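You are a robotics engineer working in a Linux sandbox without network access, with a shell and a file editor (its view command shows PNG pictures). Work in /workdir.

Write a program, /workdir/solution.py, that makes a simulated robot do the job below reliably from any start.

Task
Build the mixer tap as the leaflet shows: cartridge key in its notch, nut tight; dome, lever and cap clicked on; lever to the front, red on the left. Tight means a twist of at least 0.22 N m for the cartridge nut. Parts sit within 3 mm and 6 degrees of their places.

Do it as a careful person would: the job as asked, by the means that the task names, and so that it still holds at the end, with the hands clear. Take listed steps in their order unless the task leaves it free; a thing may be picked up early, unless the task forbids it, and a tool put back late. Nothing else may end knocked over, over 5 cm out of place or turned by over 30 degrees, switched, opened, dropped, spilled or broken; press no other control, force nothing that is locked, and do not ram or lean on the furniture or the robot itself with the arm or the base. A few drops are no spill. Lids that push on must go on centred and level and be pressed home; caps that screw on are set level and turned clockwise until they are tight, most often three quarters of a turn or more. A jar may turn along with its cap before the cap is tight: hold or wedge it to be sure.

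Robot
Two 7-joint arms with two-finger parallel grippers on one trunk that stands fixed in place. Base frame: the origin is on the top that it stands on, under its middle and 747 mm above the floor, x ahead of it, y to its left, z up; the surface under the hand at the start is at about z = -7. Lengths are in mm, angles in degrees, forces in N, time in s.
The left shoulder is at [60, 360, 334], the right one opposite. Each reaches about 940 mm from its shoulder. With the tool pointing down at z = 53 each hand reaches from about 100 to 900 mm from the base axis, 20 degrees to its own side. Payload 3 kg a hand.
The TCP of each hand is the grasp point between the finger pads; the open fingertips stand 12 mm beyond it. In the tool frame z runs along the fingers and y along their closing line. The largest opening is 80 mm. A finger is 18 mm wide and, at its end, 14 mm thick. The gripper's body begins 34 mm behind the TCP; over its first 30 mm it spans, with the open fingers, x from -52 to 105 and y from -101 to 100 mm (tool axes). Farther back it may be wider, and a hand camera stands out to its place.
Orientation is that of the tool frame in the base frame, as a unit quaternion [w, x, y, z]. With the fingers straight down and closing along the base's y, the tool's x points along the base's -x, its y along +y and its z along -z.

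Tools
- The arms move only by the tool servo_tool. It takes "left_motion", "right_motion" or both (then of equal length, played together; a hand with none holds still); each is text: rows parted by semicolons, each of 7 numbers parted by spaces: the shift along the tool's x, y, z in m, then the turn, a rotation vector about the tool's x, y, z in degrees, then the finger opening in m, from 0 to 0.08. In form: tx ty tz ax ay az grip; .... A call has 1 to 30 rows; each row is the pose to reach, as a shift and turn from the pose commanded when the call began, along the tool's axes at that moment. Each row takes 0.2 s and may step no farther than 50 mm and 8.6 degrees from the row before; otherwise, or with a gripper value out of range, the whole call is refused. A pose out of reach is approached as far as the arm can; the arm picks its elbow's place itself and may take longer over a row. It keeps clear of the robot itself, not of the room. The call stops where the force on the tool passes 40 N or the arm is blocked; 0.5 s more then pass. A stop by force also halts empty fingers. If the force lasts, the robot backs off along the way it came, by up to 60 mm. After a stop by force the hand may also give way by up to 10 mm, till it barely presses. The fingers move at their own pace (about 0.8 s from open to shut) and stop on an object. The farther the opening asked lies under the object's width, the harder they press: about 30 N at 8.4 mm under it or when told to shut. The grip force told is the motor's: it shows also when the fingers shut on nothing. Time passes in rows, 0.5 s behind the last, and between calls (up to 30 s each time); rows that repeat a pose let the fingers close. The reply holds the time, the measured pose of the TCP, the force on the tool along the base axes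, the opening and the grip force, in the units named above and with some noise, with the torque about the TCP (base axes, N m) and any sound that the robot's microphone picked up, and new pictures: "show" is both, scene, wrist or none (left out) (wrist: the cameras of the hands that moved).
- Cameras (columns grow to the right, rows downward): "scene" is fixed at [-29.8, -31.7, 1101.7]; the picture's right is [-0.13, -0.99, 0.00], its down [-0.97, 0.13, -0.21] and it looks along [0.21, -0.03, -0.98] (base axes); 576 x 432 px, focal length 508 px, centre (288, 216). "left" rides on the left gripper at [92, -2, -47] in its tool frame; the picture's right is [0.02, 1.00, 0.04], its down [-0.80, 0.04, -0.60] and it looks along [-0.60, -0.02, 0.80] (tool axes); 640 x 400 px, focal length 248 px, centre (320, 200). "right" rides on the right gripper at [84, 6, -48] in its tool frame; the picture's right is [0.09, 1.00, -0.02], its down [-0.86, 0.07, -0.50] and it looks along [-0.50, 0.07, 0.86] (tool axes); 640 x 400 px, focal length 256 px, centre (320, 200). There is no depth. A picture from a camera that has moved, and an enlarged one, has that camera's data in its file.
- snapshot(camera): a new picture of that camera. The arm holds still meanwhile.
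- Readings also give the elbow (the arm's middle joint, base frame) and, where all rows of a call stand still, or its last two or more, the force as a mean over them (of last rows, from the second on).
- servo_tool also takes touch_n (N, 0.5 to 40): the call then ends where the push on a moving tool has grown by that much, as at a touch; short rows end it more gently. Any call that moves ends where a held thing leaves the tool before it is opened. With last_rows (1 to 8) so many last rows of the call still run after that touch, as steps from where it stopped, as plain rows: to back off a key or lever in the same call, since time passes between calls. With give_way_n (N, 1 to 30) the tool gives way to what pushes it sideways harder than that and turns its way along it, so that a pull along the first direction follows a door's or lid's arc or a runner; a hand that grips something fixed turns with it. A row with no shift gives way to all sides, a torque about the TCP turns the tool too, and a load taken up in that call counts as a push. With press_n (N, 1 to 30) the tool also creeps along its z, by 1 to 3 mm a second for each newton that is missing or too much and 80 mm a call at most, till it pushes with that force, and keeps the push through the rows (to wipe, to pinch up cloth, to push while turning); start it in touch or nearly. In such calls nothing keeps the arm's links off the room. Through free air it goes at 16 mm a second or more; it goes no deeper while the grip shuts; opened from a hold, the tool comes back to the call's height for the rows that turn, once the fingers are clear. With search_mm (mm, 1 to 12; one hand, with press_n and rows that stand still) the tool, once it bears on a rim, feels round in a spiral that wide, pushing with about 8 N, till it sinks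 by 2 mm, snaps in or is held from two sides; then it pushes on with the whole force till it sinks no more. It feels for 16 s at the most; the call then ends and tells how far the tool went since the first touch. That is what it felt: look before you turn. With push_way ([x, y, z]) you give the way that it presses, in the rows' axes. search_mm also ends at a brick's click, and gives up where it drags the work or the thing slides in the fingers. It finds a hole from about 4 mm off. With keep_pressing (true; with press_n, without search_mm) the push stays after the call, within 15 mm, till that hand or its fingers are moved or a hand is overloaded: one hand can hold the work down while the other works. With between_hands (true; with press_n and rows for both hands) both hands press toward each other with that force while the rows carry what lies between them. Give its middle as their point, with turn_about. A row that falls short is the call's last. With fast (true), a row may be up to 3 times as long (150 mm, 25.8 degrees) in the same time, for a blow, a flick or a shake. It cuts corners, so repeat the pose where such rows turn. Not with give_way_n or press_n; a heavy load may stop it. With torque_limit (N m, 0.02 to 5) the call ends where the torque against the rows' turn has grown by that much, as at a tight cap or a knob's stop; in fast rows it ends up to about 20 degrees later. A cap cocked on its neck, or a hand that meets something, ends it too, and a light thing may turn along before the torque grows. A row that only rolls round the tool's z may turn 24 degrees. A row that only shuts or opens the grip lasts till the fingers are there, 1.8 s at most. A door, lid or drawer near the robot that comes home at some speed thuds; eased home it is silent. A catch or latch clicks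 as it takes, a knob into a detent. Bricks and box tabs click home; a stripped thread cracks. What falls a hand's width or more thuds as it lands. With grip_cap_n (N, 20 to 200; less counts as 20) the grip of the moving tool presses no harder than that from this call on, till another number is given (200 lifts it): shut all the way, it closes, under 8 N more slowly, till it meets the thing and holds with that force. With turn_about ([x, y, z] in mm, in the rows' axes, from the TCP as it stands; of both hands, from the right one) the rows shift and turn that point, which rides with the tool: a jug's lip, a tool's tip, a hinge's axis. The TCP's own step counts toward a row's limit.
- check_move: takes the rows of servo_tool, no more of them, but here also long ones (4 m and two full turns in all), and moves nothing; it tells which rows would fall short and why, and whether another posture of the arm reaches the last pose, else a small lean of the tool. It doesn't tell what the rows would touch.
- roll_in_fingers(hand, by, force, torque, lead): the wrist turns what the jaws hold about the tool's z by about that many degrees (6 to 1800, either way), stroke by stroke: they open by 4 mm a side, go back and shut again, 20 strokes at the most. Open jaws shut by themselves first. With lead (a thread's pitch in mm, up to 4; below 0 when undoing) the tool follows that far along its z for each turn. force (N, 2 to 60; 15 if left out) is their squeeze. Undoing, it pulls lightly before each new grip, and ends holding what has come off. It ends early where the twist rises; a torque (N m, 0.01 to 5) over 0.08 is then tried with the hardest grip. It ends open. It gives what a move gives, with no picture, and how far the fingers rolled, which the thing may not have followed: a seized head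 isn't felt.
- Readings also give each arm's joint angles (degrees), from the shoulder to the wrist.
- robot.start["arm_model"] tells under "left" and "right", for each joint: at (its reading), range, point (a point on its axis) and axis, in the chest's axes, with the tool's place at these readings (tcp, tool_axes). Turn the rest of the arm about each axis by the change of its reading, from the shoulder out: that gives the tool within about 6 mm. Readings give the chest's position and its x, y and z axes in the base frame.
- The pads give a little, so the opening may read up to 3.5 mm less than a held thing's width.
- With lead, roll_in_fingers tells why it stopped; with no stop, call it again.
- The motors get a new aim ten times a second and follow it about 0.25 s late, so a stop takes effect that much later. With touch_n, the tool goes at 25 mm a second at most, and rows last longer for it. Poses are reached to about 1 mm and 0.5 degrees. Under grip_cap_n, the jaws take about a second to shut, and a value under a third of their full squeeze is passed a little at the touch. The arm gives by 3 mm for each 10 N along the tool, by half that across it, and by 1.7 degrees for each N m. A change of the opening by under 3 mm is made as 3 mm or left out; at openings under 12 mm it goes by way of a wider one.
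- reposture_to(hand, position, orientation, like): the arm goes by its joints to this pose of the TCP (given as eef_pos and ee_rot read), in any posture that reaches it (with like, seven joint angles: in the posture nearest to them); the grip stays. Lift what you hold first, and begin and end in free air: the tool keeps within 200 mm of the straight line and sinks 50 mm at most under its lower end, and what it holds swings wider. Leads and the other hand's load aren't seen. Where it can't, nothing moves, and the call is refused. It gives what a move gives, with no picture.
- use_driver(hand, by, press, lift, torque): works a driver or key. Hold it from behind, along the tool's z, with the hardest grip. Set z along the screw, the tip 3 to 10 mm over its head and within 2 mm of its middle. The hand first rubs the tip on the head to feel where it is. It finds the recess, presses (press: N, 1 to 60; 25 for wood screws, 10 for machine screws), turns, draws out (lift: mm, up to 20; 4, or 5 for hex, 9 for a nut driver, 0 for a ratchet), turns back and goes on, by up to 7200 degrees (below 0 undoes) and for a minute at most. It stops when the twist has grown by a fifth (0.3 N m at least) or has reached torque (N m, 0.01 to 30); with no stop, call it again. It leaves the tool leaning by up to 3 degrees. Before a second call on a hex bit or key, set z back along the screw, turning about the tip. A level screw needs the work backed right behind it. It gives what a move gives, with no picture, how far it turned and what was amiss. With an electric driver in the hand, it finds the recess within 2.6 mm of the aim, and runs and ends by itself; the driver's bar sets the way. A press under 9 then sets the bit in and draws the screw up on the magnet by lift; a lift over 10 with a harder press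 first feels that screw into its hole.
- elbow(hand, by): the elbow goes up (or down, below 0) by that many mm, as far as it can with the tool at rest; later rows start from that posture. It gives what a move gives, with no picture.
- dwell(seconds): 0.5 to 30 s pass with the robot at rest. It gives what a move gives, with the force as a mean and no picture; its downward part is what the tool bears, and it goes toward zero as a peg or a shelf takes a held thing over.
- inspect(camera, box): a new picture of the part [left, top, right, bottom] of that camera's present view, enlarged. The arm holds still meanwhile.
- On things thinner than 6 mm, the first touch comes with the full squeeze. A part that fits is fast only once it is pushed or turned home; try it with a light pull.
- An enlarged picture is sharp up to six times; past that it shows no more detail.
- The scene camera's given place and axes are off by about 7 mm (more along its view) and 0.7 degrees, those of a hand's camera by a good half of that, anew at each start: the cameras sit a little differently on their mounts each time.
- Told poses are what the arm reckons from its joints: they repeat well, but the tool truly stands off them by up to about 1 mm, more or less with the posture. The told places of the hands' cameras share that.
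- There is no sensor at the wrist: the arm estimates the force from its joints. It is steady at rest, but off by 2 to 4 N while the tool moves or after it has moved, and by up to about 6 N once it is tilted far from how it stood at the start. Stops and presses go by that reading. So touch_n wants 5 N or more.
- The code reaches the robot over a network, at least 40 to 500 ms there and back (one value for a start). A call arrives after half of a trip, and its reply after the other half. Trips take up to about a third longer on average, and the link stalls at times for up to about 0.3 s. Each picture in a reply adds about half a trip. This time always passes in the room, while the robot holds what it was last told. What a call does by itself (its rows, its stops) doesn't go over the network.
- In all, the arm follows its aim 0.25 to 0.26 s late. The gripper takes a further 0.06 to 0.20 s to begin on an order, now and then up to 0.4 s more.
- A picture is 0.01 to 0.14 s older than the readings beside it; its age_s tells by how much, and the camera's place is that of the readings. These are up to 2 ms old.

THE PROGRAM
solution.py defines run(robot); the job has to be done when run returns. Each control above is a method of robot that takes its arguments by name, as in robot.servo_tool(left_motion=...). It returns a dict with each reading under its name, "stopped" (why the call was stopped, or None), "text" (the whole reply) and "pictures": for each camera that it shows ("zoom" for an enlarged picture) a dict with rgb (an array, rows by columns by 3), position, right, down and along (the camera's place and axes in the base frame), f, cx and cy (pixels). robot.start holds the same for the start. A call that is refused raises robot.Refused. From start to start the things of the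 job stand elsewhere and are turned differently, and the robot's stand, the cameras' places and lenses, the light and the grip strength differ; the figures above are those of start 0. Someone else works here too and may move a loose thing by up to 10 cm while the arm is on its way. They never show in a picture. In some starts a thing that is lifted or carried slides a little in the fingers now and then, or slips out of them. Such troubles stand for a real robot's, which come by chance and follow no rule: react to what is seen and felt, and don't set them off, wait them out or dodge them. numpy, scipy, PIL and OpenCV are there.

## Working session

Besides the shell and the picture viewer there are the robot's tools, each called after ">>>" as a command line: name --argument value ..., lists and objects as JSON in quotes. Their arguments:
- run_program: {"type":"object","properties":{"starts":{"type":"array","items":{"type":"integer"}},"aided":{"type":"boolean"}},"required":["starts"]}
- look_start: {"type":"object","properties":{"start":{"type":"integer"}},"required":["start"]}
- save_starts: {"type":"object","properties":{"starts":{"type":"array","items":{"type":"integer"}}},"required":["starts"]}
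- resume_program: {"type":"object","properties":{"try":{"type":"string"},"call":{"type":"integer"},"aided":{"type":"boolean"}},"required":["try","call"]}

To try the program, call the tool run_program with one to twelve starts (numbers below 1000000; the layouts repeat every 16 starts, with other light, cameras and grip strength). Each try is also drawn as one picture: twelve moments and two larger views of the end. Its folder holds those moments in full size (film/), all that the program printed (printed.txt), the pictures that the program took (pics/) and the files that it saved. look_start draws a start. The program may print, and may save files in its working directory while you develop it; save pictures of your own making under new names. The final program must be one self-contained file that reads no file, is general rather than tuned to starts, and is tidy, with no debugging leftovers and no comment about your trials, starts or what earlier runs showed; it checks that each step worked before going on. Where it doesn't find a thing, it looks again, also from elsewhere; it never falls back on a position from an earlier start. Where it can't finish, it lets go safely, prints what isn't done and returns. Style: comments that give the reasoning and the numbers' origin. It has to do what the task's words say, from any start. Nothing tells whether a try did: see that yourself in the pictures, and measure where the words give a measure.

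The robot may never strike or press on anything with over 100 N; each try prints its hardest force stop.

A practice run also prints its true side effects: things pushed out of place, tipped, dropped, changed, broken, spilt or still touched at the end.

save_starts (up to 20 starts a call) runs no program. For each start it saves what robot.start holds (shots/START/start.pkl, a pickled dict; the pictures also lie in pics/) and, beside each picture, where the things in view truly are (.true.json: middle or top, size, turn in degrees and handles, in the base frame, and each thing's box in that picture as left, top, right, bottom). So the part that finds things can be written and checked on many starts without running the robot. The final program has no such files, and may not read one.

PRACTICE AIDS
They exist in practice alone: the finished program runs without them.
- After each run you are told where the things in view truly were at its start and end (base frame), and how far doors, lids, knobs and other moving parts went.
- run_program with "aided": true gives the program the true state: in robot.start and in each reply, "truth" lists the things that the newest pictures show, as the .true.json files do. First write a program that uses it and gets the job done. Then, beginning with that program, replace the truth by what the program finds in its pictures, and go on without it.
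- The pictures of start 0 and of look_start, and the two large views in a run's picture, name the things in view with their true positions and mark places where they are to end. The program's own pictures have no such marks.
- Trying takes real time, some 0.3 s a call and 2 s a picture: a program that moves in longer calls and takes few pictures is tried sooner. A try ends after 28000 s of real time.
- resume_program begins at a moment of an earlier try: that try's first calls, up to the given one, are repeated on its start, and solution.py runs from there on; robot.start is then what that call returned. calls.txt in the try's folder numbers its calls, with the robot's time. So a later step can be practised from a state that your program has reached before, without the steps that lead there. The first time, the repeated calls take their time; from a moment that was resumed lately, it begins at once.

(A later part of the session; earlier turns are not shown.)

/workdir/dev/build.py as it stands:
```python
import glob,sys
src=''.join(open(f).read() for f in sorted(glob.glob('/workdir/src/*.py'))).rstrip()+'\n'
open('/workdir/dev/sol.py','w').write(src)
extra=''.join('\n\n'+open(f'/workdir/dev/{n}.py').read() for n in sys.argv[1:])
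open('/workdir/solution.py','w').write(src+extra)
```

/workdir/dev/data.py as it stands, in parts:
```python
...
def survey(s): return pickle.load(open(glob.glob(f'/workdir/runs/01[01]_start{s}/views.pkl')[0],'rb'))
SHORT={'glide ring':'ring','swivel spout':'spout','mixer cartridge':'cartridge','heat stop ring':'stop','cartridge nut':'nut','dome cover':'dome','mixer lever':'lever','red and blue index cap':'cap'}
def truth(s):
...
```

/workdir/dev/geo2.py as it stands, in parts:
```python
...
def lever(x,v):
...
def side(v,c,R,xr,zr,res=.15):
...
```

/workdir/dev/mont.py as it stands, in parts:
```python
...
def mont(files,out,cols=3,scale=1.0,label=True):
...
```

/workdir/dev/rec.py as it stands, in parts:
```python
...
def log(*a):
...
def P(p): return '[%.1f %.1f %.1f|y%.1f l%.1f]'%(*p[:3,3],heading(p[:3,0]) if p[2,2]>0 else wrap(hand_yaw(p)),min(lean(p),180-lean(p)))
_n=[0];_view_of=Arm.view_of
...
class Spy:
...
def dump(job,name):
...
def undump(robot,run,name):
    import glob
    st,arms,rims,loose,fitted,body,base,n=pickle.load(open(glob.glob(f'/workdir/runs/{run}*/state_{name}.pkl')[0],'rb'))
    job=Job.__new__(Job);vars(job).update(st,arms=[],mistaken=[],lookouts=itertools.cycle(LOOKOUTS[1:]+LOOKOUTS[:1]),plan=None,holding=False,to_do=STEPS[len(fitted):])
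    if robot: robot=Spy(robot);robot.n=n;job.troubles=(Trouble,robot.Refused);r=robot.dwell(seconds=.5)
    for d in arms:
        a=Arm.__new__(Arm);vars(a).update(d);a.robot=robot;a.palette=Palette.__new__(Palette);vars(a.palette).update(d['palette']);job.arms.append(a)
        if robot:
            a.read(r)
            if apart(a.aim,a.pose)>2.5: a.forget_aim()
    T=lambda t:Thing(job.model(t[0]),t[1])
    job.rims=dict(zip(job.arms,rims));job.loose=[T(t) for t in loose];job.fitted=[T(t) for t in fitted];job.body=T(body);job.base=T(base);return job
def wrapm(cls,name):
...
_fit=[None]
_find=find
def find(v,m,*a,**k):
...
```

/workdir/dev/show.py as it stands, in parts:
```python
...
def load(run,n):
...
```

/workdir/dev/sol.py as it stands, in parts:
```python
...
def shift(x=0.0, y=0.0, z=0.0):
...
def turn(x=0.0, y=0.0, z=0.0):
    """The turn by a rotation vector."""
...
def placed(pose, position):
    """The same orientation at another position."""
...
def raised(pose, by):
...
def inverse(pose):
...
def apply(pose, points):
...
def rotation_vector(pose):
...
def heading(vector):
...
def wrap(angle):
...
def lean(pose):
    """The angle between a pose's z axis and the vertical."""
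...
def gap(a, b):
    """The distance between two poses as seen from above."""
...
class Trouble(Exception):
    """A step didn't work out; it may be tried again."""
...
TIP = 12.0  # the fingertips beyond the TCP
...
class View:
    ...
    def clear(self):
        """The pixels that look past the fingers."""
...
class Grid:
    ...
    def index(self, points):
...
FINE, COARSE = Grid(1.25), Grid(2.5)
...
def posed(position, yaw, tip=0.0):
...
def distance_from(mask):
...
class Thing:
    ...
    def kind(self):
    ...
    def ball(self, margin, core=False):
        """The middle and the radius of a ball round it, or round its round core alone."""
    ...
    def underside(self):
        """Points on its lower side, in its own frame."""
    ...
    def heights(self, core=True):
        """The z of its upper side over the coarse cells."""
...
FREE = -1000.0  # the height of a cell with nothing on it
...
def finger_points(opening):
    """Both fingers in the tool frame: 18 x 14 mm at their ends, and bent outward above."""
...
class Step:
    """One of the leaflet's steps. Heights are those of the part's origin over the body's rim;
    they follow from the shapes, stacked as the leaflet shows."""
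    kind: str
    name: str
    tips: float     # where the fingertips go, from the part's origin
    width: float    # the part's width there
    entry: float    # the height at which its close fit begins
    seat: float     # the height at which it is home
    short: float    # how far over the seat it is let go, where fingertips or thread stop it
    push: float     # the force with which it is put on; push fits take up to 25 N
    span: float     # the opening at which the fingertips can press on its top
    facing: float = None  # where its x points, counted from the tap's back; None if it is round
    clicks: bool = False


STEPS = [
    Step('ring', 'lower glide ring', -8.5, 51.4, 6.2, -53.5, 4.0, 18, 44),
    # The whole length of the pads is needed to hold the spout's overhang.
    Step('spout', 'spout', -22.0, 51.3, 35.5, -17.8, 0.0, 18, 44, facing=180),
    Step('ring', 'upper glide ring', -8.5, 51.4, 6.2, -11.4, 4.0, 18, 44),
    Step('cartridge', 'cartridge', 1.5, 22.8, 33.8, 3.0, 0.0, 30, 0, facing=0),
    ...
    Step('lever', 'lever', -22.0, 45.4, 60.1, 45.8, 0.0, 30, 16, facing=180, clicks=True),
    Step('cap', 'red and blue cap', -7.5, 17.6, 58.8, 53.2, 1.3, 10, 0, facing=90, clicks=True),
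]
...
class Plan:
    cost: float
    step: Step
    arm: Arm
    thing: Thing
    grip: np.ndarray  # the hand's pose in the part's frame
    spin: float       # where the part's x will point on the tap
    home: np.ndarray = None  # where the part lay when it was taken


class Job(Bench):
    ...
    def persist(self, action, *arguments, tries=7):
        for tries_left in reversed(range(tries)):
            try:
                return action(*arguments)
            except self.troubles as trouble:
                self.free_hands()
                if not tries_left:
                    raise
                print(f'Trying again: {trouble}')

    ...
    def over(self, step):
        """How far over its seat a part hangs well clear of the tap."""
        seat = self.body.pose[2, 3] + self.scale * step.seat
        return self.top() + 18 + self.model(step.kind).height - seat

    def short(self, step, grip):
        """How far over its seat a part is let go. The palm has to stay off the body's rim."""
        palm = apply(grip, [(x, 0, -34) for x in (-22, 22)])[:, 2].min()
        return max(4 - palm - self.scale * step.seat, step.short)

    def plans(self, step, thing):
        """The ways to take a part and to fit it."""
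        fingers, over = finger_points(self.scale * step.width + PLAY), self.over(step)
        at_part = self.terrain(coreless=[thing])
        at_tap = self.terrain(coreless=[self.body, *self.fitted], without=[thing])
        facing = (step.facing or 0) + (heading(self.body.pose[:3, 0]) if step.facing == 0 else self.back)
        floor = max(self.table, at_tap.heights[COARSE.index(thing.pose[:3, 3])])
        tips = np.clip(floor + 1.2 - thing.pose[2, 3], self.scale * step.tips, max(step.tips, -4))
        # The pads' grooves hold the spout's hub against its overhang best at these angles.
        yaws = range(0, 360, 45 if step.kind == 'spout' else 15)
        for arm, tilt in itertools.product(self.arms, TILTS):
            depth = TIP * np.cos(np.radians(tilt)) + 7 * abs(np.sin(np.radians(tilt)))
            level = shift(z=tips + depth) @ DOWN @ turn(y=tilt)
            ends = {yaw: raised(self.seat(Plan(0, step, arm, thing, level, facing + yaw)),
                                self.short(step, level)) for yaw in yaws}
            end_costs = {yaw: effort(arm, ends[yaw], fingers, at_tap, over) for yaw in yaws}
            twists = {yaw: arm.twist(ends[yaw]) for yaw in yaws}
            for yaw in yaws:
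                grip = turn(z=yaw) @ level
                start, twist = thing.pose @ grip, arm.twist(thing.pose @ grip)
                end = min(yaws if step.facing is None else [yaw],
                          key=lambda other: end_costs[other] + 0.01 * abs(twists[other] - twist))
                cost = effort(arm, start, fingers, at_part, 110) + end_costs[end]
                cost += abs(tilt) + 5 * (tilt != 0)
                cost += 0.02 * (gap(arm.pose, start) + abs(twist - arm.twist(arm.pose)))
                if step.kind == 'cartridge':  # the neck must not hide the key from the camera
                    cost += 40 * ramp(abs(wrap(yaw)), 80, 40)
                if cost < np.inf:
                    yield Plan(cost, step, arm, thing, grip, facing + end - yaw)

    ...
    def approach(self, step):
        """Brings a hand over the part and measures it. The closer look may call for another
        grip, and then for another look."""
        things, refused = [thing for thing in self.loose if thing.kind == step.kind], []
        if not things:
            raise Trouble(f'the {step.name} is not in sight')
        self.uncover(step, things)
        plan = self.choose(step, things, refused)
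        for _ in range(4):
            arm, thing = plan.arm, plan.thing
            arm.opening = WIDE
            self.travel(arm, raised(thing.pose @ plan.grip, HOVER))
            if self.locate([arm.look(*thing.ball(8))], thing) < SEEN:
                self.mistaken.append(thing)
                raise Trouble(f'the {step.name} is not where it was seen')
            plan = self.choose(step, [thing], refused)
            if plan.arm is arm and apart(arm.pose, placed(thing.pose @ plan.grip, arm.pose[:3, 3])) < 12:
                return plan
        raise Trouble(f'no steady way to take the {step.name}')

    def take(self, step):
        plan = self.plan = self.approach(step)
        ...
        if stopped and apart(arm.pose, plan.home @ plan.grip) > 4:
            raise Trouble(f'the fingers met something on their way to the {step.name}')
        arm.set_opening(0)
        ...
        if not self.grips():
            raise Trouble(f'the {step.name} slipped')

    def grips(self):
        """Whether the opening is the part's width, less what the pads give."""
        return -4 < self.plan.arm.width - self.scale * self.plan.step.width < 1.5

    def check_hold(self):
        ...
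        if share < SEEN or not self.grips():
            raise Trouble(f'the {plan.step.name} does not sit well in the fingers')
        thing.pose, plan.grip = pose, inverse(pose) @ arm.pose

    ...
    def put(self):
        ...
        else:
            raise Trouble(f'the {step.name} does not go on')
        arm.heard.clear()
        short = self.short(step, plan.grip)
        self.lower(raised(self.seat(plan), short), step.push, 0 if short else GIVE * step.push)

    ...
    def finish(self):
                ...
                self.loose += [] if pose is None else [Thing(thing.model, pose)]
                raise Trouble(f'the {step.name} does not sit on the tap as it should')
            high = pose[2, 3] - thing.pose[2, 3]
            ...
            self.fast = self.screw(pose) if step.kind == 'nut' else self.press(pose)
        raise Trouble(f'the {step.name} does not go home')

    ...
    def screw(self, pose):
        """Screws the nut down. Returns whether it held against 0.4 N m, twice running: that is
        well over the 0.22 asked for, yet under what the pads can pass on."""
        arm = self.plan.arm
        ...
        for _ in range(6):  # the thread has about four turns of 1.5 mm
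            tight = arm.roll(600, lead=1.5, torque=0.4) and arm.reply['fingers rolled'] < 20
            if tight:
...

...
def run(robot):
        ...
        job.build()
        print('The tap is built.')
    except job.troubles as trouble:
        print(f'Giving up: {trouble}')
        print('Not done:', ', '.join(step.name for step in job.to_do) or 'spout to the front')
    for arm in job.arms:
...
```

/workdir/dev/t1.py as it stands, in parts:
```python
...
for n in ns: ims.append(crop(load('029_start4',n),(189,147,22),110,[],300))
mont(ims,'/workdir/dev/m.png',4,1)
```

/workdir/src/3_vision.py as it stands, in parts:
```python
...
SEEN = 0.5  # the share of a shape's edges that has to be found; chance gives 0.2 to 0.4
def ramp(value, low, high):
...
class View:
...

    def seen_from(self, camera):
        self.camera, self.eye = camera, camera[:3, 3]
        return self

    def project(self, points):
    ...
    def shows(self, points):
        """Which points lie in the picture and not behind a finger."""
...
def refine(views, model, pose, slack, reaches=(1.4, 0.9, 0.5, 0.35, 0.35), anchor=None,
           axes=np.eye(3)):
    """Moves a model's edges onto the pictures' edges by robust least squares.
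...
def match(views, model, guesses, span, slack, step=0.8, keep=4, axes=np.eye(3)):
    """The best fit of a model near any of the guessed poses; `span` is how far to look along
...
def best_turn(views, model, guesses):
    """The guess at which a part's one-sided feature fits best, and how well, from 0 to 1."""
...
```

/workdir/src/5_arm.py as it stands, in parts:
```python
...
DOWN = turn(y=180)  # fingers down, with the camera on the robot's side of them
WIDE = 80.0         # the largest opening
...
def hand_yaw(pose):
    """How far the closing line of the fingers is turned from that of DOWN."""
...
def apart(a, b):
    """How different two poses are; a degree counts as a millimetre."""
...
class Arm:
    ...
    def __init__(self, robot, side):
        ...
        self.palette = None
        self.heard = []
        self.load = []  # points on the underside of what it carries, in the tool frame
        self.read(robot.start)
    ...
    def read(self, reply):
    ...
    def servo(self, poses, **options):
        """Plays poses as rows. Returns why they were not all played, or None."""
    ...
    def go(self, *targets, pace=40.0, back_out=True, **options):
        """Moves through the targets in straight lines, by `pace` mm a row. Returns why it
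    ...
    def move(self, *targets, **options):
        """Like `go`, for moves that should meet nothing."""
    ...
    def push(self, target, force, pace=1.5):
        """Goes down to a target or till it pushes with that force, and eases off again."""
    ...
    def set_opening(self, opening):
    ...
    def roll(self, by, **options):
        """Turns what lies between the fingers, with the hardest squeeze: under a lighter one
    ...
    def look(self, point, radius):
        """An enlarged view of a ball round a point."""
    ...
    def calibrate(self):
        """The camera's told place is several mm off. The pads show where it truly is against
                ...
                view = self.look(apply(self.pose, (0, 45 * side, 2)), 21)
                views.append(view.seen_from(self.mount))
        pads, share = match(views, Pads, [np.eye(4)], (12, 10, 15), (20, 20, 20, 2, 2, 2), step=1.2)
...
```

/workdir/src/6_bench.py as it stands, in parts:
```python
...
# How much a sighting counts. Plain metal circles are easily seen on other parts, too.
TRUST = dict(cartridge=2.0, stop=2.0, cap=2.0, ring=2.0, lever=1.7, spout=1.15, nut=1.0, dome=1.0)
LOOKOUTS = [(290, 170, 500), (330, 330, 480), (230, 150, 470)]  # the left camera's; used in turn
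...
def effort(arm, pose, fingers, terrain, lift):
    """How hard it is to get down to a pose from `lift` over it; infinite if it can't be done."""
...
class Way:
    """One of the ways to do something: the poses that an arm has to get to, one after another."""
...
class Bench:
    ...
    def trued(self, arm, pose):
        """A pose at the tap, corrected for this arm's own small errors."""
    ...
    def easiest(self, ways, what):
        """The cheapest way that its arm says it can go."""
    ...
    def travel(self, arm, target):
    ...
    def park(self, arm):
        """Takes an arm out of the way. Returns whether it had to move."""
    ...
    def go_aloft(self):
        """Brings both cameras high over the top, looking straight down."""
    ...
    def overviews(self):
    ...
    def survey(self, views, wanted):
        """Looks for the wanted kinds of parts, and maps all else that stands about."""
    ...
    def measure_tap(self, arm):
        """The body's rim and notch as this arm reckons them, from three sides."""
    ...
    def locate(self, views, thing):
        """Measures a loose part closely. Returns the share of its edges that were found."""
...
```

View /workdir/start0/pics/000_scene.png

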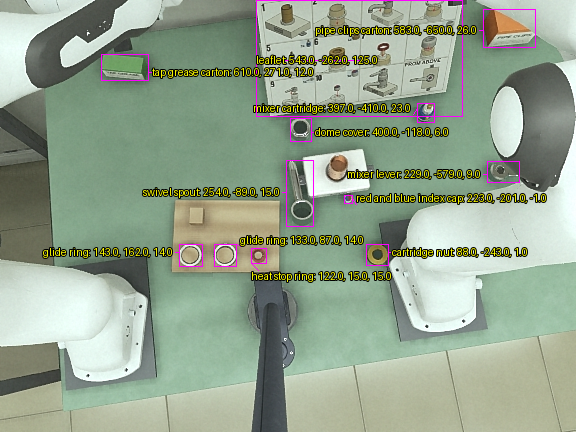

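```bash
cd /workdir && cat > src/7_job.py <<'EOF'
# --------------------------------------------------------------------------------------------
# The job
# --------------------------------------------------------------------------------------------

@dataclass
class Step:
    """One of the leaflet's steps. Heights are those of the part's origin over the body's rim;
    they follow from the shapes, stacked as the leaflet shows."""
    kind: str
    name: str
    tips: float   # where the fingertips go, from the part's origin
    width: float  # the part's width there
    entry: float  # the height at which its close fit begins
    seat: float   # the height at which it is home
    short: float  # how far over the seat it comes to rest on its thread or catch
    slack: float  # from how far over the seat it can safely be pressed or screwed home
    push: float   # the force with which it is slid on; seals and close fits drag by up to 12 N
    span: float   # the opening at which the fingertips can press on its top
    facing: float = None  # where its x points, counted from the tap's back; None if it is round
    clicks: bool = False


# The fingertips stay over a ring's lower face, or they would catch its stand as well. The
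# spout's and the lever's overhang needs the whole length of the pads.
STEPS = [
    Step('ring', 'lower glide ring', -5.4, 51.4, 6.2, -53.5, 0.0, 55, 18, 44),
    Step('spout', 'spout', -22.0, 51.3, 35.5, -17.8, 0.0, 30, 18, 44, facing=180),
    Step('ring', 'upper glide ring', -5.4, 51.4, 6.2, -11.4, 0.0, 12, 18, 44),
    Step('cartridge', 'cartridge', 1.5, 22.8, 33.8, 3.0, 0.0, 4, 22, 0, facing=0),
    Step('nut', 'cartridge nut', -14.0, 46.6, 19.8, 7.1, 4.9, 8, 10, 27),
    Step('stop', 'heat stop ring', -7.0, 32.6, 23.6, 14.7, 0.0, 6, 18, 25),
    Step('dome', 'dome', -23.0, 53.2, 34.4, 16.6, 1.5, 4.5, 10, 28, clicks=True),
    Step('lever', 'lever', -22.0, 45.4, 60.1, 45.8, 1.5, 4.5, 10, 16, facing=180, clicks=True),
    Step('cap', 'red and blue cap', -7.5, 17.6, 58.8, 53.2, 1.5, 4, 10, 0, facing=90, clicks=True),
]

PLAY = 9.0    # how much wider than a part the fingers open
HOVER = 60.0  # how far over its grip a part is looked at
GIVE = 0.45   # mm for each N by which the aim has to lie beyond what the tool pushes on
CLOSE = 1.8   # a part this near to a height has got there: arm and pictures err by under 1 mm
CLICK = 32.0  # catches take up to 25 N, and the force reading may be some 4 N off


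@dataclass
class Plan(Way):
    step: Step
    thing: Thing
    grip: np.ndarray  # the hand's pose in the part's frame
    goal: np.ndarray  # the part's pose on the tap; None if the grip only serves to move it


class Job(Bench):
    def __init__(self, robot):
        super().__init__(robot)
        self.troubles = (Trouble, robot.Refused)
        self.to_do = list(STEPS)
        self.held = None    # the plan for the part in hand
        self.fast = False   # whether the last part on the tap has clicked or come tight
        self.stale = False  # whether the last survey may no longer hold

    def build(self):
        self.persist(self.prepare)
        while self.to_do:
            if self.to_do[0].kind == 'spout':
                with contextlib.suppress(*self.troubles):
                    self.persist(self.make_room, tries=3)
            self.persist(self.fit, self.to_do[0])
            self.to_do.pop(0)

    def persist(self, action, *arguments, tries=8):
        for tries_left in reversed(range(tries)):
            try:
                return action(*arguments)
            except self.troubles as trouble:
                self.stale = True
                self.free_hands()
                if not tries_left:
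                    raise
                print(f'Trying again: {trouble}')

    def prepare(self):
        self.rims = {}
        self.go_aloft()
        for arm in self.arms:
            arm.calibrate()
        views = self.overviews()
        self.survey(views, [])
        for arm in self.arms:
            self.measure_tap(arm)
        self.survey(views, [step.kind for step in STEPS])  # now that the kit's scale is known
        self.stale = False

    def find(self, step):
        """The loose parts that would do for a step."""
        wanted = [other.kind for other in self.to_do]
        # Unless both rings are seen, one may be on the tap already, hidden from the camera.
        needed = wanted.count(step.kind) if self.pending else 1
        if self.stale or [thing.kind for thing in self.loose].count(step.kind) < needed:
            self.go_aloft()
            self.survey(self.overviews(), wanted)
            self.stale = False
        things = [thing for thing in self.loose if thing.kind == step.kind]
        if len(things) < needed:
            raise Trouble(f'the {step.name} is not in sight')
        return things

    def make_room(self):
        """Moves parts away that would be hard to get at under the spout and the lever."""
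        for count, step in enumerate(self.to_do):
            coming = [self.seated(other) for other in self.to_do[:count]]
            for thing in self.find(step):
                now, then = (min((plan.cost for plan in self.plans(step, thing, also)), default=999)
                             for also in ([], coming))
                if then > max(now + 20, 40):
                    self.take(step, [thing])
                    self.set_down()

    def fit(self, step):
        """One try at a step, from wherever the last try has left it."""
        on_tap = self.pending and self.gauge(step)
        if not on_tap or self.askew(step):
            self.take(step, [self.pending] if on_tap else self.find(step))
            if self.held.goal is None:
                self.take(step, [self.set_down()])
            self.put()
            on_tap = self.gauge(step)
        for efforts in range(4):
            if not on_tap or self.askew(step):
                raise Trouble(f'the {step.name} does not sit on the tap as it should')
            if self.is_home(step, efforts):
                self.fitted[-1] = self.seated(step)
                return
            self.fast = self.screw(step) if step.kind == 'nut' else self.press(step)
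            on_tap = self.gauge(step)
        raise Trouble(f'the {step.name} does not go home')

    @property
    def pending(self):
        """The part of the present step, once it has been let go over the tap."""
        return self.fitted[-1] if len(self.fitted) + len(self.to_do) > len(STEPS) else None

    def seated(self, step):
        """A step's part in its seat. The tap's back is square to the long side of its base; the
        cartridge goes by the notch itself."""
        back = heading((self.body if step.kind == 'cartridge' else self.base).pose[:3, 0])
        position = raised(self.body.pose, self.scale * step.seat)[:3, 3]
        return Thing(self.model(step.kind), posed(position, back + (step.facing or 0)))

    # ---- Choosing a grip

    def over(self, step):
        """How far over its seat a part hangs well clear of the tap."""
        seated = self.seated(step)
        return self.top() + 18 + seated.model.height - seated.pose[2, 3]

    def short(self, step, grip):
        """How far over its seat a part is let go. The palm has to stay off the body's rim."""
        palm = apply(grip, [(x, 0, -34) for x in (-22, 22)])[:, 2].min()
        return max(4 - palm - self.scale * step.seat, step.short)

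    def plans(self, step, thing, also=()):
        """The ways to take a part, and to fit it with the same grip if that can be done."""
        fingers = finger_points(self.scale * step.width + PLAY)
        at_part = self.terrain([thing], also=also)
        at_tap = self.terrain([self.body, *self.fitted, *also], [thing], also)
        goal, over = self.seated(step).pose, self.over(step)
        floor = at_tap.heights[COARSE.index(thing.pose[:3, 3])]
        tips = np.clip(max(self.table, floor) + 1.2 - thing.pose[2, 3],
                       self.scale * step.tips, max(step.tips, -4))
        # The pads' grooves hold the spout's hub against its overhang best at these angles.
        yaws = range(0, 360, 45 if step.kind == 'spout' else 15)
        for arm, tilt in itertools.product(self.arms, range(-50, 51, 10)):
            depth = TIP * np.cos(np.radians(tilt)) + 7 * abs(np.sin(np.radians(tilt)))
            grips = {yaw: turn(z=yaw) @ shift(z=tips + depth) @ DOWN @ turn(y=tilt) for yaw in yaws}
            ends = {yaw: raised(goal @ grip, self.short(step, grip)) for yaw, grip in grips.items()}
            end_costs = {yaw: effort(arm, end, fingers, at_tap, over) for yaw, end in ends.items()}
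            twists = {yaw: arm.twist(end) for yaw, end in ends.items()}
            for yaw, grip in grips.items():
                start = thing.pose @ grip
                poses, twist = [raised(start, z) for z in (HOVER, 0, 110)], arm.twist(start)
                cost = effort(arm, start, fingers, at_tap if thing in self.fitted else at_part, 110)
                cost += abs(tilt) + 5 * (tilt != 0) + 8 * (apart(arm.pose, poses[0]) > 16)
                cost += 0.02 * (gap(arm.pose, start) + abs(twist - arm.twist(arm.pose)))
                if step.kind == 'cartridge':  # the neck must not hide the key from the camera
                    cost += 40 * ramp(abs(wrap(yaw)), 80, 40)
                yield Plan(cost + 60, arm, poses, step, thing, grip, None)
                end = min(yaws if step.facing is None else [yaw],
                          key=lambda other: end_costs[other] + 0.01 * abs(twists[other] - twist))
                if abs(tilt) <= 30:
                    yield Plan(cost + end_costs[end], arm, [*poses, raised(ends[end], over), ends[end]],
                               step, thing, grip, goal @ turn(z=end - yaw))

    def choose(self, step, things):
        return self.easiest([plan for thing in things for plan in self.plans(step, thing)], step.name)

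    # ---- Taking a part, and setting it down

    def approach(self, step, things):
        """Brings a hand over a part and measures it. The closer look may call for another
        grip, and then for another look."""
        plan = self.choose(step, things)
        for _ in range(4):
            arm, thing = plan.arm, plan.thing
            arm.opening = WIDE
            self.travel(arm, plan.poses[0])
            if self.locate([arm.look(*thing.ball(8))], thing) < SEEN:
                self.mistaken.append(thing)
                raise Trouble(f'the {step.name} is not where it was seen')
            plan = self.choose(step, [thing])
            if plan.arm is arm and apart(arm.pose, plan.poses[0]) <= 16:
                return plan
        raise Trouble(f'no steady way to take the {step.name}')

    def take(self, step, things):
        plan = self.approach(step, things)
        arm, thing, start = plan.arm, plan.thing, plan.poses[1]
        arm.set_opening(self.scale * step.width + PLAY)
        near = thing.top() - thing.pose[2, 3] - self.scale * step.tips + 6
        arm.move(thing.pose @ shift(z=near) @ plan.grip, pace=5, touch_n=8)
        if arm.go(start, pace=3, touch_n=8) and apart(arm.pose, start) > 4:
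            raise Trouble(f'the fingers met something on their way to the {step.name}')
        arm.set_opening(0)
        plan.grip = inverse(thing.pose) @ arm.pose
        self.check_hold(plan)
        arm.move(thing.pose @ shift(z=20) @ plan.grip, pace=4)  # off its stand
        if not self.grips(plan):
            arm.go(start, pace=3, touch_n=6)
            raise Trouble(f'the {step.name} slipped')
        if self.pending:
            self.fitted.pop()
        self.loose = [other for other in self.loose if other is not thing]
        self.held, arm.load = plan, [apply(inverse(plan.grip), thing.underside())]

    def grips(self, plan):
        """Whether the opening is the part's width, less what the pads give."""
        return -4 < plan.arm.width - self.scale * plan.step.width < 1.5

    def check_hold(self, plan):
        """Measures how a part sits in the fingers: they centre it, but it may slide or pivot
        between them. Returns how far it has moved."""
        arm, thing, before = plan.arm, plan.thing, inverse(plan.grip)
        if not self.grips(plan):
            raise Trouble(f'the {plan.step.name} is not between the fingers')
        thing.pose = arm.pose @ before
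        view = arm.look(*thing.ball(10, core=True))
        centred = shift(y=-before[1, 3]) @ before
        guesses = [arm.pose @ turn(y=tip) @ centred for tip in range(-30, 31, 3)]
        pose, share = match([view], thing.model, guesses, (7, 0.8, 8), (4, 0.5, 4, 1, 8, 2),
                            keep=6, axes=arm.pose[:3, :3])
        if share < SEEN:
            raise Trouble(f'the {plan.step.name} does not sit well in the fingers')
        thing.pose, plan.grip = pose, inverse(pose) @ arm.pose
        return apart(before, inverse(plan.grip))

    def resting_places(self, plan):
        """Ways to set the held part down on the bare top, where either hand will get at it."""
        arm, thing = plan.arm, plan.thing
        terrain = self.terrain(also=[self.seated(step) for step in self.to_do])
        fingers, room = finger_points(WIDE), distance_from(terrain.heights > FREE)
        tip = 13 * (thing.kind == 'spout')
        z = self.table + thing.model.height + thing.model.radius * np.radians(tip)
        for x, y, yaw in itertools.product(range(250, 500, 40), range(-440, 441, 40), range(0, 360, 45)):
            pose = posed((x, y, z), yaw, tip)
            free = room[COARSE.index(apply(pose, thing.underside()))].min()
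            if free > 25:
                end = pose @ plan.grip
                cost = effort(arm, end, fingers, terrain, 110) + max(110 - free, 0)
                cost += 0.03 * (gap(arm.pose, end) + abs(y) + abs(arm.twist(end) - arm.twist(arm.pose)))
                yield Way(cost, arm, [raised(end, 45), end])

    def set_down(self):
        """Sets the held part down on a free spot, and returns it."""
        plan, arm = self.held, self.held.arm
        over, end = self.easiest(self.resting_places(plan), 'table').poses
        self.travel(arm, over)
        arm.push(raised(end, -5), 6, pace=2.5)
        self.let_go(self.loose)
        return plan.thing

    def let_go(self, things):
        """Opens and lifts the hand; its part now counts among those things."""
        plan, arm = self.held, self.held.arm
        plan.thing.pose = arm.pose @ inverse(plan.grip)
        things.append(plan.thing)
        self.held, arm.load = None, []
        arm.set_opening(max(arm.width, self.scale * plan.step.width) + PLAY)
        top = self.top() if things is self.fitted else plan.thing.top()
        arm.go(raised(arm.aim, top + 30 - arm.aim[2, 3]), pace=8)
        self.fast = arm.clicked and plan.step.clicks

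    def free_hands(self):
        """After a trouble: sets down what is held, and opens and lifts the hands."""
        if self.held:
            plan, arm = self.held, self.held.arm
            at_tap = gap(arm.pose, self.body.pose) < 20
            holds_tap = at_tap and not self.grips(plan) and arm.pose[2, 3] < self.top() + TIP
            for _ in range(3):
                if self.held and arm.width > 3 and not holds_tap:
                    with contextlib.suppress(*self.troubles):
                        self.set_down()
            if self.held:  # what was lost over the tap may well have fallen into place
                self.let_go(self.fitted if at_tap else [])
        for arm in self.arms:
            if arm.pose[2, 3] < (self.top() if self.body else 0) + 15:
                arm.set_opening(max(arm.opening, arm.width + PLAY * (arm.opening == 0)))
                arm.go(raised(arm.aim, 45), pace=8)

    # ---- Fitting it

    def over_seat(self, height):
        """The hand's pose when the part that it holds is that far over its seat."""
        plan = self.held
        return self.trued(plan.arm, raised(plan.goal @ plan.grip, height))

    def put(self):
        """Carries the held part over the tap, starts it gently, and slides it on. It is never
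        forced: where it sticks, it is lifted and measured again."""
        plan, step, arm = self.held, self.held.step, self.held.arm
        if plan.goal is None:
            raise Trouble(f'no grip on the {step.name} serves to fit it')
        over, started = self.over(step), self.scale * (step.entry - step.seat) - 4
        self.travel(arm, self.over_seat(over))
        for more in (0, 4, 8):
            for _ in range(3):
                if self.check_hold(plan) < 2.5:
                    break
                arm.move(self.over_seat(over), pace=5, touch_n=8)
            arm.move(self.over_seat(over - 10), pace=4, touch_n=8)
            arm.clicked, short = False, self.short(step, plan.grip)
            if self.lower(started, 10 + more) and self.lower(short, step.push + more, short == step.short):
                self.let_go(self.fitted)
                return
            arm.move(self.over_seat(over), pace=3)
        raise Trouble(f'the {step.name} does not go on')

    def lower(self, height, force, bearing=True):
        """Lowers the held part to a height over its seat, and bears on it there. Where it
        catches on an edge it is jiggled, a little wider each time. Returns whether it got there."""
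        plan, arm = self.held, self.held.arm
        goal, caught, sizes = self.over_seat(height), np.inf, []
        while True:
            arm.push(raised(goal, -GIVE * force * bearing), force)
            if not self.grips(plan):
                raise Trouble(f'the {plan.step.name} slipped')
            left = arm.pose[2, 3] - goal[2, 3]
            if left < caught - 2.5:  # this is another edge
                caught, sizes = left, [0.8, 1.4, 2.0]
            if left < CLOSE or not sizes:
                return left < CLOSE
            self.jiggle(sizes.pop(0))

    def jiggle(self, size):
        """Circles the held part and turns it to and fro, under a push of 6 N."""
        arm = self.held.arm
        axis, poses = (arm.aim @ inverse(self.held.grip))[:3, 3], []
        for angle in np.linspace(0, 4 * np.pi, 25):
            radius = size * min(angle, 4 * np.pi - angle, 2) / 2
            poses.append(shift(*axis + (radius * np.cos(angle), radius * np.sin(angle), -6 * GIVE))
                         @ turn(z=4 * size * np.sin(angle / 2)) @ shift(*-axis) @ arm.aim)
        arm.servo(poses)

    # ---- Getting it home

    def over_tap(self, z, opening, yaw=None):
        """Brings a hand upright over the tap, turned about as asked, from where it can go down
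        to z. Returns its arm, and its pose down there."""
        terrain, fingers = self.terrain([self.body, *self.fitted]), finger_points(opening)
        lift, ways = self.top() + 30 - z, []
        for arm, more in itertools.product(self.arms, range(-180, 180, 15)):
            upright = turn(z=more + (hand_yaw(arm.pose) if yaw is None else yaw)) @ DOWN
            pose = self.trued(arm, placed(upright, (*self.body.pose[:2, 3], z)))
            cost = effort(arm, pose, fingers, terrain, lift) + 0.05 * abs(more)
            ways.append(Way(cost + 0.02 * gap(arm.pose, pose), arm, [raised(pose, lift), pose]))
        way = self.easiest(ways, 'tap')
        way.arm.opening = opening
        self.travel(way.arm, way.poses[0])
        return way.arm, way.poses[1]

    def gauge(self, step):
        """Measures the pending part on the tap. Returns whether it was seen there."""
        seated, others = self.seated(step), [self.body, *self.fitted[:-1]]
        screens = [(other.model, other.pose) for other in others]
        core = self.model(step.kind, screens=screens, round_only=True)
        highest = max(other.top() for other in others) + core.height + 5 - seated.pose[2, 3]
        fits, yaw = [], None
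        for margin in (14, 25):
            arm, _ = self.over_tap(self.top() + 30, WIDE, yaw)
            view, yaw = arm.look(*seated.ball(margin, core=True)), hand_yaw(arm.pose) + 80
            view.moved(arm.pose @ inverse(self.trued(arm, arm.pose)))
            near = [raised(seated.pose, z) for z in (0, 4, 8)]
            fits.append((*match([view], core, near, (0.8, 0.8, 2.4), (0.5, 0.5, 3, 2, 2, 0)), view))
            if fits[-1][1] < 0.6:
                far = [raised(seated.pose, z) @ turn(x, y) for z in np.arange(0, highest, 8)
                       for x in range(-21, 22, 7) for y in range(-21, 22, 7)]
                fits.append((*match([view], core, far, (6, 6, 4), (4, 4, 4, 5, 5, 0), 1.5, 8), view))
            if fits[-1][1] > 0.6:
                break
        pose, share, view = max(fits, key=lambda fit: fit[1])
        if share < SEEN or pose[2, 3] < seated.pose[2, 3] - 3.5:  # that is the part below it
            return False
        if step.facing is not None and step.kind != 'spout':
            model = self.model(step.kind, screens=screens)
            pose, _ = best_turn([view], model, [pose @ turn(z=yaw) for yaw in range(0, 360, 2)])
            pose, _ = refine([view], model, pose, (0.5, 0.5, 1, 1, 1, 20))
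        self.pending.pose = pose
        return True

    def excess(self, step):
        """How far over its seat the pending part was seen."""
        return self.pending.pose[2, 3] - self.seated(step).pose[2, 3]

    def askew(self, step):
        """Whether the pending part has to come off again."""
        pose, seat = self.pending.pose, self.seated(step).pose
        if self.fast or (step.kind == 'ring' and self.excess(step) < step.slack):
            return False
        turned = abs(wrap(heading(pose[:3, 0]) - heading(seat[:3, 0])))
        return (self.excess(step) > step.slack or gap(pose, seat) > 3 or lean(pose) > 8
                or (step.facing is not None and turned > (4 if step.kind == 'cap' else 8)))

    def is_home(self, step, efforts):
        excess = self.excess(step)
        if step.kind == 'nut':
            return self.fast and excess < CLOSE
        if step.clicks:  # a click that wasn't heard has to be seen, after a second press
            return excess < 3 if self.fast else excess < CLOSE and efforts > 1
        return excess < (25 if step is STEPS[0] else CLOSE)  # the spout pushes this ring on

    def press(self, step):
        """Presses on the pending part with the fingertips. Returns whether it clicked."""
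        pose, force = self.pending.pose, CLICK if step.clicks else step.push + 4
        yaw = heading(pose[:3, 2]) + 90 if lean(pose) > 4 else None  # a finger on the higher side
        arm, touch = self.over_tap(self.pending.top(step.span) + TIP, self.scale * step.span, yaw)
        over, palm = arm.aim, touch[2, 3] + 30 - self.body.pose[2, 3]
        arm.clicked = False
        arm.go(raised(touch, 4), pace=4, touch_n=8)
        arm.push(raised(touch, -min(self.excess(step) + GIVE * force + 1, palm)), force)
        arm.move(over, pace=12)
        return arm.clicked

    def screw(self, step):
        """Screws the nut down. Returns whether it held against 0.4 N m, twice running: that is
        well over the 0.22 asked for, yet under what the pads can pass on."""
        z = self.pending.pose[2, 3] + self.scale * step.tips + TIP
        arm, grip = self.over_tap(z, self.scale * step.width + PLAY)
        arm.move(grip, pace=5, touch_n=10)
        if self.fast:  # tight though not down, so it is cocked on its thread
            arm.roll(-400, lead=-1.5)
        tight = False
        for _ in range(6):  # the thread has about four turns of 1.5 mm
            tight = arm.roll(600, lead=1.5, torque=0.4) and arm.reply['fingers rolled'] < 20
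            if tight:
                break
        arm.move(raised(arm.aim, self.top() + 30 - arm.aim[2, 3]), pace=12)
        return tight


def run(robot):
    job = Job(robot)
    try:
        job.build()
        print('The tap is built.')
    except job.troubles as trouble:
        print(f'Giving up: {trouble}')
        print('Not done:', ', '.join(step.name for step in job.to_do))
    for arm in job.arms:
        with contextlib.suppress(*job.troubles):
            job.park(arm)
EOF
python3 - <<'EOF'
import re
p='/workdir/src/5_arm.py';s=open(p).read()
s=s.replace("""        self.heard = []
""","""        self.clicked = False  # whether a catch was heard to take, and not to let go again
""")
s=s.replace("""        self.heard += re.findall(r'\\w+', str(reply.get('heard', '')))
""","""        for sound in re.findall('snap|pop', str(reply.get('heard'))):
            self.clicked = sound == 'snap'
""")
open(p,'w').write(s)
p='/workdir/src/3_vision.py';s=open(p).read()
s=s.replace("""    def seen_from(self, camera):
        self.camera, self.eye = camera, camera[:3, 3]
        return self
""","""    def moved(self, motion):
        \"\"\"Takes the view into another frame.\"\"\"
        self.camera, self.tool = motion @ self.camera, motion @ self.tool
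        self.eye = self.camera[:3, 3]
        return self
""")
open(p,'w').write(s)
p='/workdir/src/5_arm.py';s=open(p).read()
s=s.replace("views.append(view.seen_from(self.mount))","views.append(view.moved(inverse(view.tool)))")
open(p,'w').write(s)
EOF
grep -n "heard\|seen_from" src/*.py; tail -c 200 src/6_bench.py | cat -A | tail -4; cat dev/data.py; cat dev/t_det.py
```

```text
src/5_arm.py:56:        self.clicked = False  # whether a catch was heard to take, and not to let go again
src/5_arm.py:72:        for sound in re.findall('snap|pop', str(reply.get('heard'))):
src/7_job.py:425:        if step.clicks:  # a click that wasn't heard has to be seen, after a second press
            thing.pose = pose$
        return share$
$
$
import pickle,glob,json,numpy as np
def survey(s): return pickle.load(open(glob.glob(f'/workdir/runs/01[01]_start{s}/views.pkl')[0],'rb'))
SHORT={'glide ring':'ring','swivel spout':'spout','mixer cartridge':'cartridge','heat stop ring':'stop','cartridge nut':'nut','dome cover':'dome','mixer lever':'lever','red and blue index cap':'cap'}
def truth(s):
    out={}
    for k in (s%16,s%16+16):
        for c in ['scene','left','right']:
            for t in json.load(open(f'/workdir/shots/{k}/pics/000_{c}.true.json'))['things']:
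                l=out.setdefault(SHORT.get(t['name'],t['name']),[])
                if not any(np.linalg.norm(np.subtract(t['centre'],u['centre']))<5 for u in l): l.append(t)
    return out
_S={}
def views(s):
    import sol
    if not _S: _S.update(pickle.load(open('/workdir/dev/surveys.pkl','rb')))
    V=[sol.View(**p,palette=None) for p in _S[s].values()]
    for v in V: v.palette=sol.Palette(v)
    return V
import sys,time;sys.path.insert(0,'/workdir/dev')
from show import *
cv2.setNumThreads(1)
for a in sys.argv[1:]:
    if '_' in a:
        s=int(a.split('start')[1]);ns=[int(f.split('/')[-1][:3]) for f in sorted(glob.glob(f'/workdir/runs/{a}/v/*')) if os.path.getsize(f)>2e6][:2];V=[load(a,n) for n in ns]
    else: s=int(a);V=views(s)
    T=truth(s);t=time.time();line=''
    allowed=(wall_heights(V,-5)==0)&(robot_heights()<20);sc=T['spout'][0]['size'][1]/158.8
    m,body=max(sightings(V,Model('body',sc),-5,allowed),key=lambda x:x[0]);allowed&=distance_from(body.heights()>FREE)>12;table=T['nut'][0]['centre'][2]-8.5 if 'nut' in T else -5
    for kind in 'cartridge stop cap lever ring nut spout dome'.split():
        M=Model(kind,sc);S=list(sightings(V,M,table,allowed))
        e=lambda p,u:np.hypot(*(apply(p,((M.reach-M.radius)/2,0,-10))[:2]-u['centre'][:2]))
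        good=min([max([m for m,x in S if e(x.pose,u)<9],default=0) for u in T.get(kind,[])],default=-1)
        bad=max([m for m,x in S if all(e(x.pose,u)>20 for u in T.get(kind,[]))],default=0)
        line+=' %s %.2f/%.2f%s'%(kind[:3],good,bad,'!' if good<1.3*bad or good<.15 else '')
    print(a,line.replace('0.','.'),'%.0fs'%(time.time()-t),flush=True)
```

```bash
cd /workdir && python3 - <<'EOF'
p='/workdir/src/7_job.py';s=open(p).read()
s=s.replace("""        self.held, arm.load = plan, [apply(inverse(plan.grip), thing.underside())]
""","""        self.held = plan
        arm.load, arm.clicked = [apply(inverse(plan.grip), thing.underside())], False
""")
s=s.replace("arm.clicked, short = False, self.short(step, plan.grip)","short = self.short(step, plan.grip)")
open(p,'w').write(s)
p='/workdir/dev/rec.py';s=open(p).read()
i=s.index("_find=find")
s=s[:i]+'''@wrapm(Bench,'survey')
def _(f,s,v,w):
    f()
    for t in s.loose: log('  FIND',t.kind,P(t.pose))
@wrapm(Arm,'servo')
def _(f,s,*a,**k): r=f();log('      err',(s.pose-s.aim)[:3,3],rotation_vector(s.pose@inverse(s.aim)));return r
@wrapm(Bench,'measure_tap')
def _(f,s,a): f();log('TAP %.3f'%s.scale,s.rims[a].ravel(),P(s.body.pose),'back %.1f'%heading(s.base.pose[:3,0]),_sh[-1])
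@wrapm(Bench,'locate')
def _(f,s,v,t): p=t.pose;r=f();log('LOCATE',t.kind,'v%d'%v[-1].n,P(p),'->',P(t.pose),round(r,2));return r
@wrapm(Bench,'easiest')
def _(f,s,w,what):
    n=len(s.refused)
    try: return f()
    finally:
        if len(s.refused)>n: log('REFUSED',what,len(s.refused)-n)
@wrapm(Job,'approach')
def _(f,s,st,th): p=f();log('PLAN',p.arm.side,round(p.cost),P(p.thing.pose@p.grip),'rel',P(p.grip),'ASIDE' if p.goal is None else '');return p
@wrapm(Job,'check_hold')
def _(f,s,p):
    g=p.grip
    try: return f()
    finally: d=inverse(p.arm.pose)@_fit[0]@g;log('HOLD',p.step.kind,'v%d'%_n[0],d[:3,3].round(1),rotation_vector(d).round(1),_sh[-1],'w',p.arm.width)
def H(s): p=s.held;return 'H %.1f'%(((p.arm.pose@inverse(p.grip))[2,3]-s.body.pose[2,3])/s.scale)
@wrapm(Job,'lower')
def _(f,s,h,*a): r=f();p=s.held;log('LOWER',p.step.kind,r,(p.arm.pose-s.over_seat(h))[:3,3].round(1),H(s),'CLICK' if p.arm.clicked else '');return r
@wrapm(Job,'jiggle')
def _(f,s,size): p=s.held;log('JIGGLE',p.step.kind,size,H(s),(p.arm.pose-s.over_seat(0))[:2,3]);f()
@wrapm(Job,'gauge')
def _(f,s,st):
    _sh.clear();r=f();p=s.pending.pose;t=s.seated(st);log('GAUGE',t.kind,'v%d'%_n[0],r and '%s l%.1f y%.1f'%((p-t.pose)[:3,3].round(1),lean(p),wrap(heading(p[:3,0])-heading(t.pose[:3,0]))),*_sh);return r
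for _name in ('press','screw'):
    @wrapm(Job,_name)
    def _(f,s,a,_name=_name): r=f();log(_name.upper(),r);return r
@wrapm(Job,'set_down')
def _(f,s): t=f();log('SETDOWN',t.kind,P(t.pose));return t
@wrapm(Job,'fit')
def _(f,s,step):
    k=9-len(s.to_do)
    if not os.path.exists(f'state_{k}.pkl'): dump(s,k)
    f()
@wrapm(Job,'free_hands')
def _(f,s): log('TROUBLE',str(sys.exc_info()[1])[:200]);f()
_Job_init=Job.__init__
Job.__init__=lambda s,robot:_Job_init(s,Spy(robot))
'''
s=s.replace("plan=None,holding=False,","held=None,refused=[],")
s=s.replace("vars(a).update(d);a.robot=robot;","vars(a).update(d);a.robot=robot;a.load=[];a.clicked=False;")
open(p,'w').write(s)
EOF
python3 dev/build.py && cat > dev/t_plan.py <<'EOF'
import sys,time;sys.path.insert(0,'/workdir/dev')
from show import *
cv2.setNumThreads(1)
class R:
    Refused=KeyError
def offline(s):
    R.start=pickle.load(open(f'/workdir/shots/{s}/start.pkl','rb'));j=Job(R);V=views(s);T=truth(s)
    j.scale=T['spout'][0]['size'][1]/158.8;j.survey(V,[]);j.rims={a:np.array([j.body.pose[:3,3]]*3) for a in j.arms};j.survey(V,[x.kind for x in STEPS]);return j
if __name__=='__main__':
  for s in map(int,sys.argv[1:]):
    j=offline(s);t=time.time();line='%d tap(%.0f,%.0f)'%(s,*j.body.pose[:2,3])
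    for k,st in enumerate(STEPS):
        th=[x for x in j.loose if x.kind==st.kind]
        if not th: line+=' %s MISSING'%st.kind;continue
        j.fitted=[];now=min((p for x in th for p in j.plans(st,x)),key=lambda p:p.cost)
        j.fitted=[j.seated(o) for o in STEPS[:k]];j.to_do=STEPS[k:]
        p=min((p for x in th for p in j.plans(st,x)),key=lambda p:p.cost);j.loose.remove(p.thing)
        line+=' | %s %s%.0f%s%s'%(st.kind[:3],p.arm.side[0],p.cost,'' if p.cost<now.cost+5 else '(%.0f)'%now.cost,'A' if p.goal is None else '')
    print(line,'%.0fs'%(time.time()-t),flush=True)
EOF
(OMP_NUM_THREADS=1 python3 dev/t_plan.py 16 17 18 19 20 21 22 23 > /tmp/a.txt 2>&1 &  OMP_NUM_THREADS=1 python3 dev/t_plan.py 24 25 26 27 28 29 30 31 > /tmp/b.txt 2>&1; wait); cat /tmp/a.txt /tmp/b.txt
```

```text
16 tap(283,-181) | rin r45 | spo l31 | rin r46 | car r55 | nut r80A | sto linf(inf)A | dom l19 | lev r142A | cap linf(75)A 6s
17 tap(351,-121) | rin r19 | spo l18 | rin r20 | car r14 | nut r19 | sto l14 | dom r18 | lev r10 | cap l81(19) 7s
18 tap(335,-50) | rin r20 | spo l14 | rin r21 | car l97 | nut l20 | sto r18 | dom r12 | lev l24 | cap linf(inf)A 8s
19 tap(337,-150) | rin r21 | spo l68 | rin r24 | car r19 | nut r11 | sto r47 | dom l20 | lev l29 | cap r19 7s
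20 tap(362,57) | rin r17 | spo r33 | rin r18 | car l22 | nut r90(15) | sto r16 | dom r15 | lev r15 | cap linf(16)A 8s
21 tap(368,-103) | rin r20 | spo l13 | rin r21 | car r10 | nut l30(18) | sto r19 | dom l26 | lev l12 | cap r72(15)A 7s
22 tap(339,17) | rin r17 | spo r38 | rin r31 | car r87(17) | nut linf(16)A | sto r16 | dom l26 | lev l22 | cap l25 7s
23 tap(339,26) | rin r19 | spo l12 | rin r20 | car r89 | nut r19 | sto r17 | dom r31 | lev l24 | cap l21 7s
24 tap(332,-39) | rin r16 | spo l29 | rin r17 | car l23 | nut l19 | sto r16 | dom l89(19) | lev l29(15) | cap l21 7s
25 tap(324,22) | rin r16 | spo l14 | rin r16 | car r45(15) | nut l21 | sto r14 | dom r50(19) | lev l22 | cap l39(27) 7s
26 tap(296,102) | rin l37 spout MISSING | rin linf(inf)A | car r82(17) | nut l25 | sto r16 | dom r15 | lev linf(inf)A | cap l110(70) 7s
27 tap(307,63) | rin r16 | spo r14 | rin r43 | car l22 | nut l44 | sto r15 | dom r23(15) | lev l24 | cap r121(15) 7s
28 tap(323,22) | rin r21 | spo l12 | rin r22 | car l19 | nut r12 | sto r56 | dom l33 | lev l24 | cap l18 7s
29 tap(322,95) | rin r15 | spo r14 | rin r23 | car r12 | nut linf(27)A | sto linf(inf)A | dom r13 | lev l23 | cap l22 7s
30 tap(365,8) | rin r18 | spo l14 | rin linf(inf)A | car l21 | nut r143(15)A | sto r17 | dom l22 | lev r10 | cap l22 7s
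31 tap(246,77) | rin r17 spout MISSING | rin r29 | car r22 | nut l27 | sto r16 | dom linf(inf)A | lev r50(32) | cap l26 6s
```

```bash
cd /workdir && cat > dev/t_ground.py <<'EOF'
import sys;sys.path.insert(0,'/workdir/dev')
from t_plan import *
def draw(j,V,text):
    im=np.zeros((*COARSE.shape,3),np.float32);w=np.zeros(COARSE.shape,np.float32)+1e-3
    for v in V:
        c=COARSE.plan(v,v.clear,j.table);im+=COARSE.plan(v,v.image,j.table)*c[...,None];w+=c
    im=np.clip(im/w[...,None],0,255).astype(np.uint8)
    for lo,hi,col in((-500,20,(255,255,0)),(20,95,(255,0,0)),(95,999,(0,0,255))):
        cs,_=cv2.findContours(((j.ground>lo)&(j.ground<=hi)).astype(np.uint8),cv2.RETR_LIST,cv2.CHAIN_APPROX_NONE);cv2.drawContours(im,cs,-1,col,1)
    im=im[::-1,::-1].copy()
    for t in j.loose:
        r,c=COARSE.index(t.pose[:3,3]);cv2.putText(im,t.kind[:3],(int(COARSE.shape[1]-c),int(COARSE.shape[0]-r)),0,.4,(255,0,255))
    cv2.putText(im,text,(3,20),0,.7,(255,255,255));return im
if __name__=='__main__':
    mont([draw(offline(int(s)),views(int(s)),s) for s in sys.argv[1:]],'/workdir/dev/m.png',2,1)
EOF
python3 dev/t_ground.py 16 18 26 29 30 31
```

```text
(no output)
```

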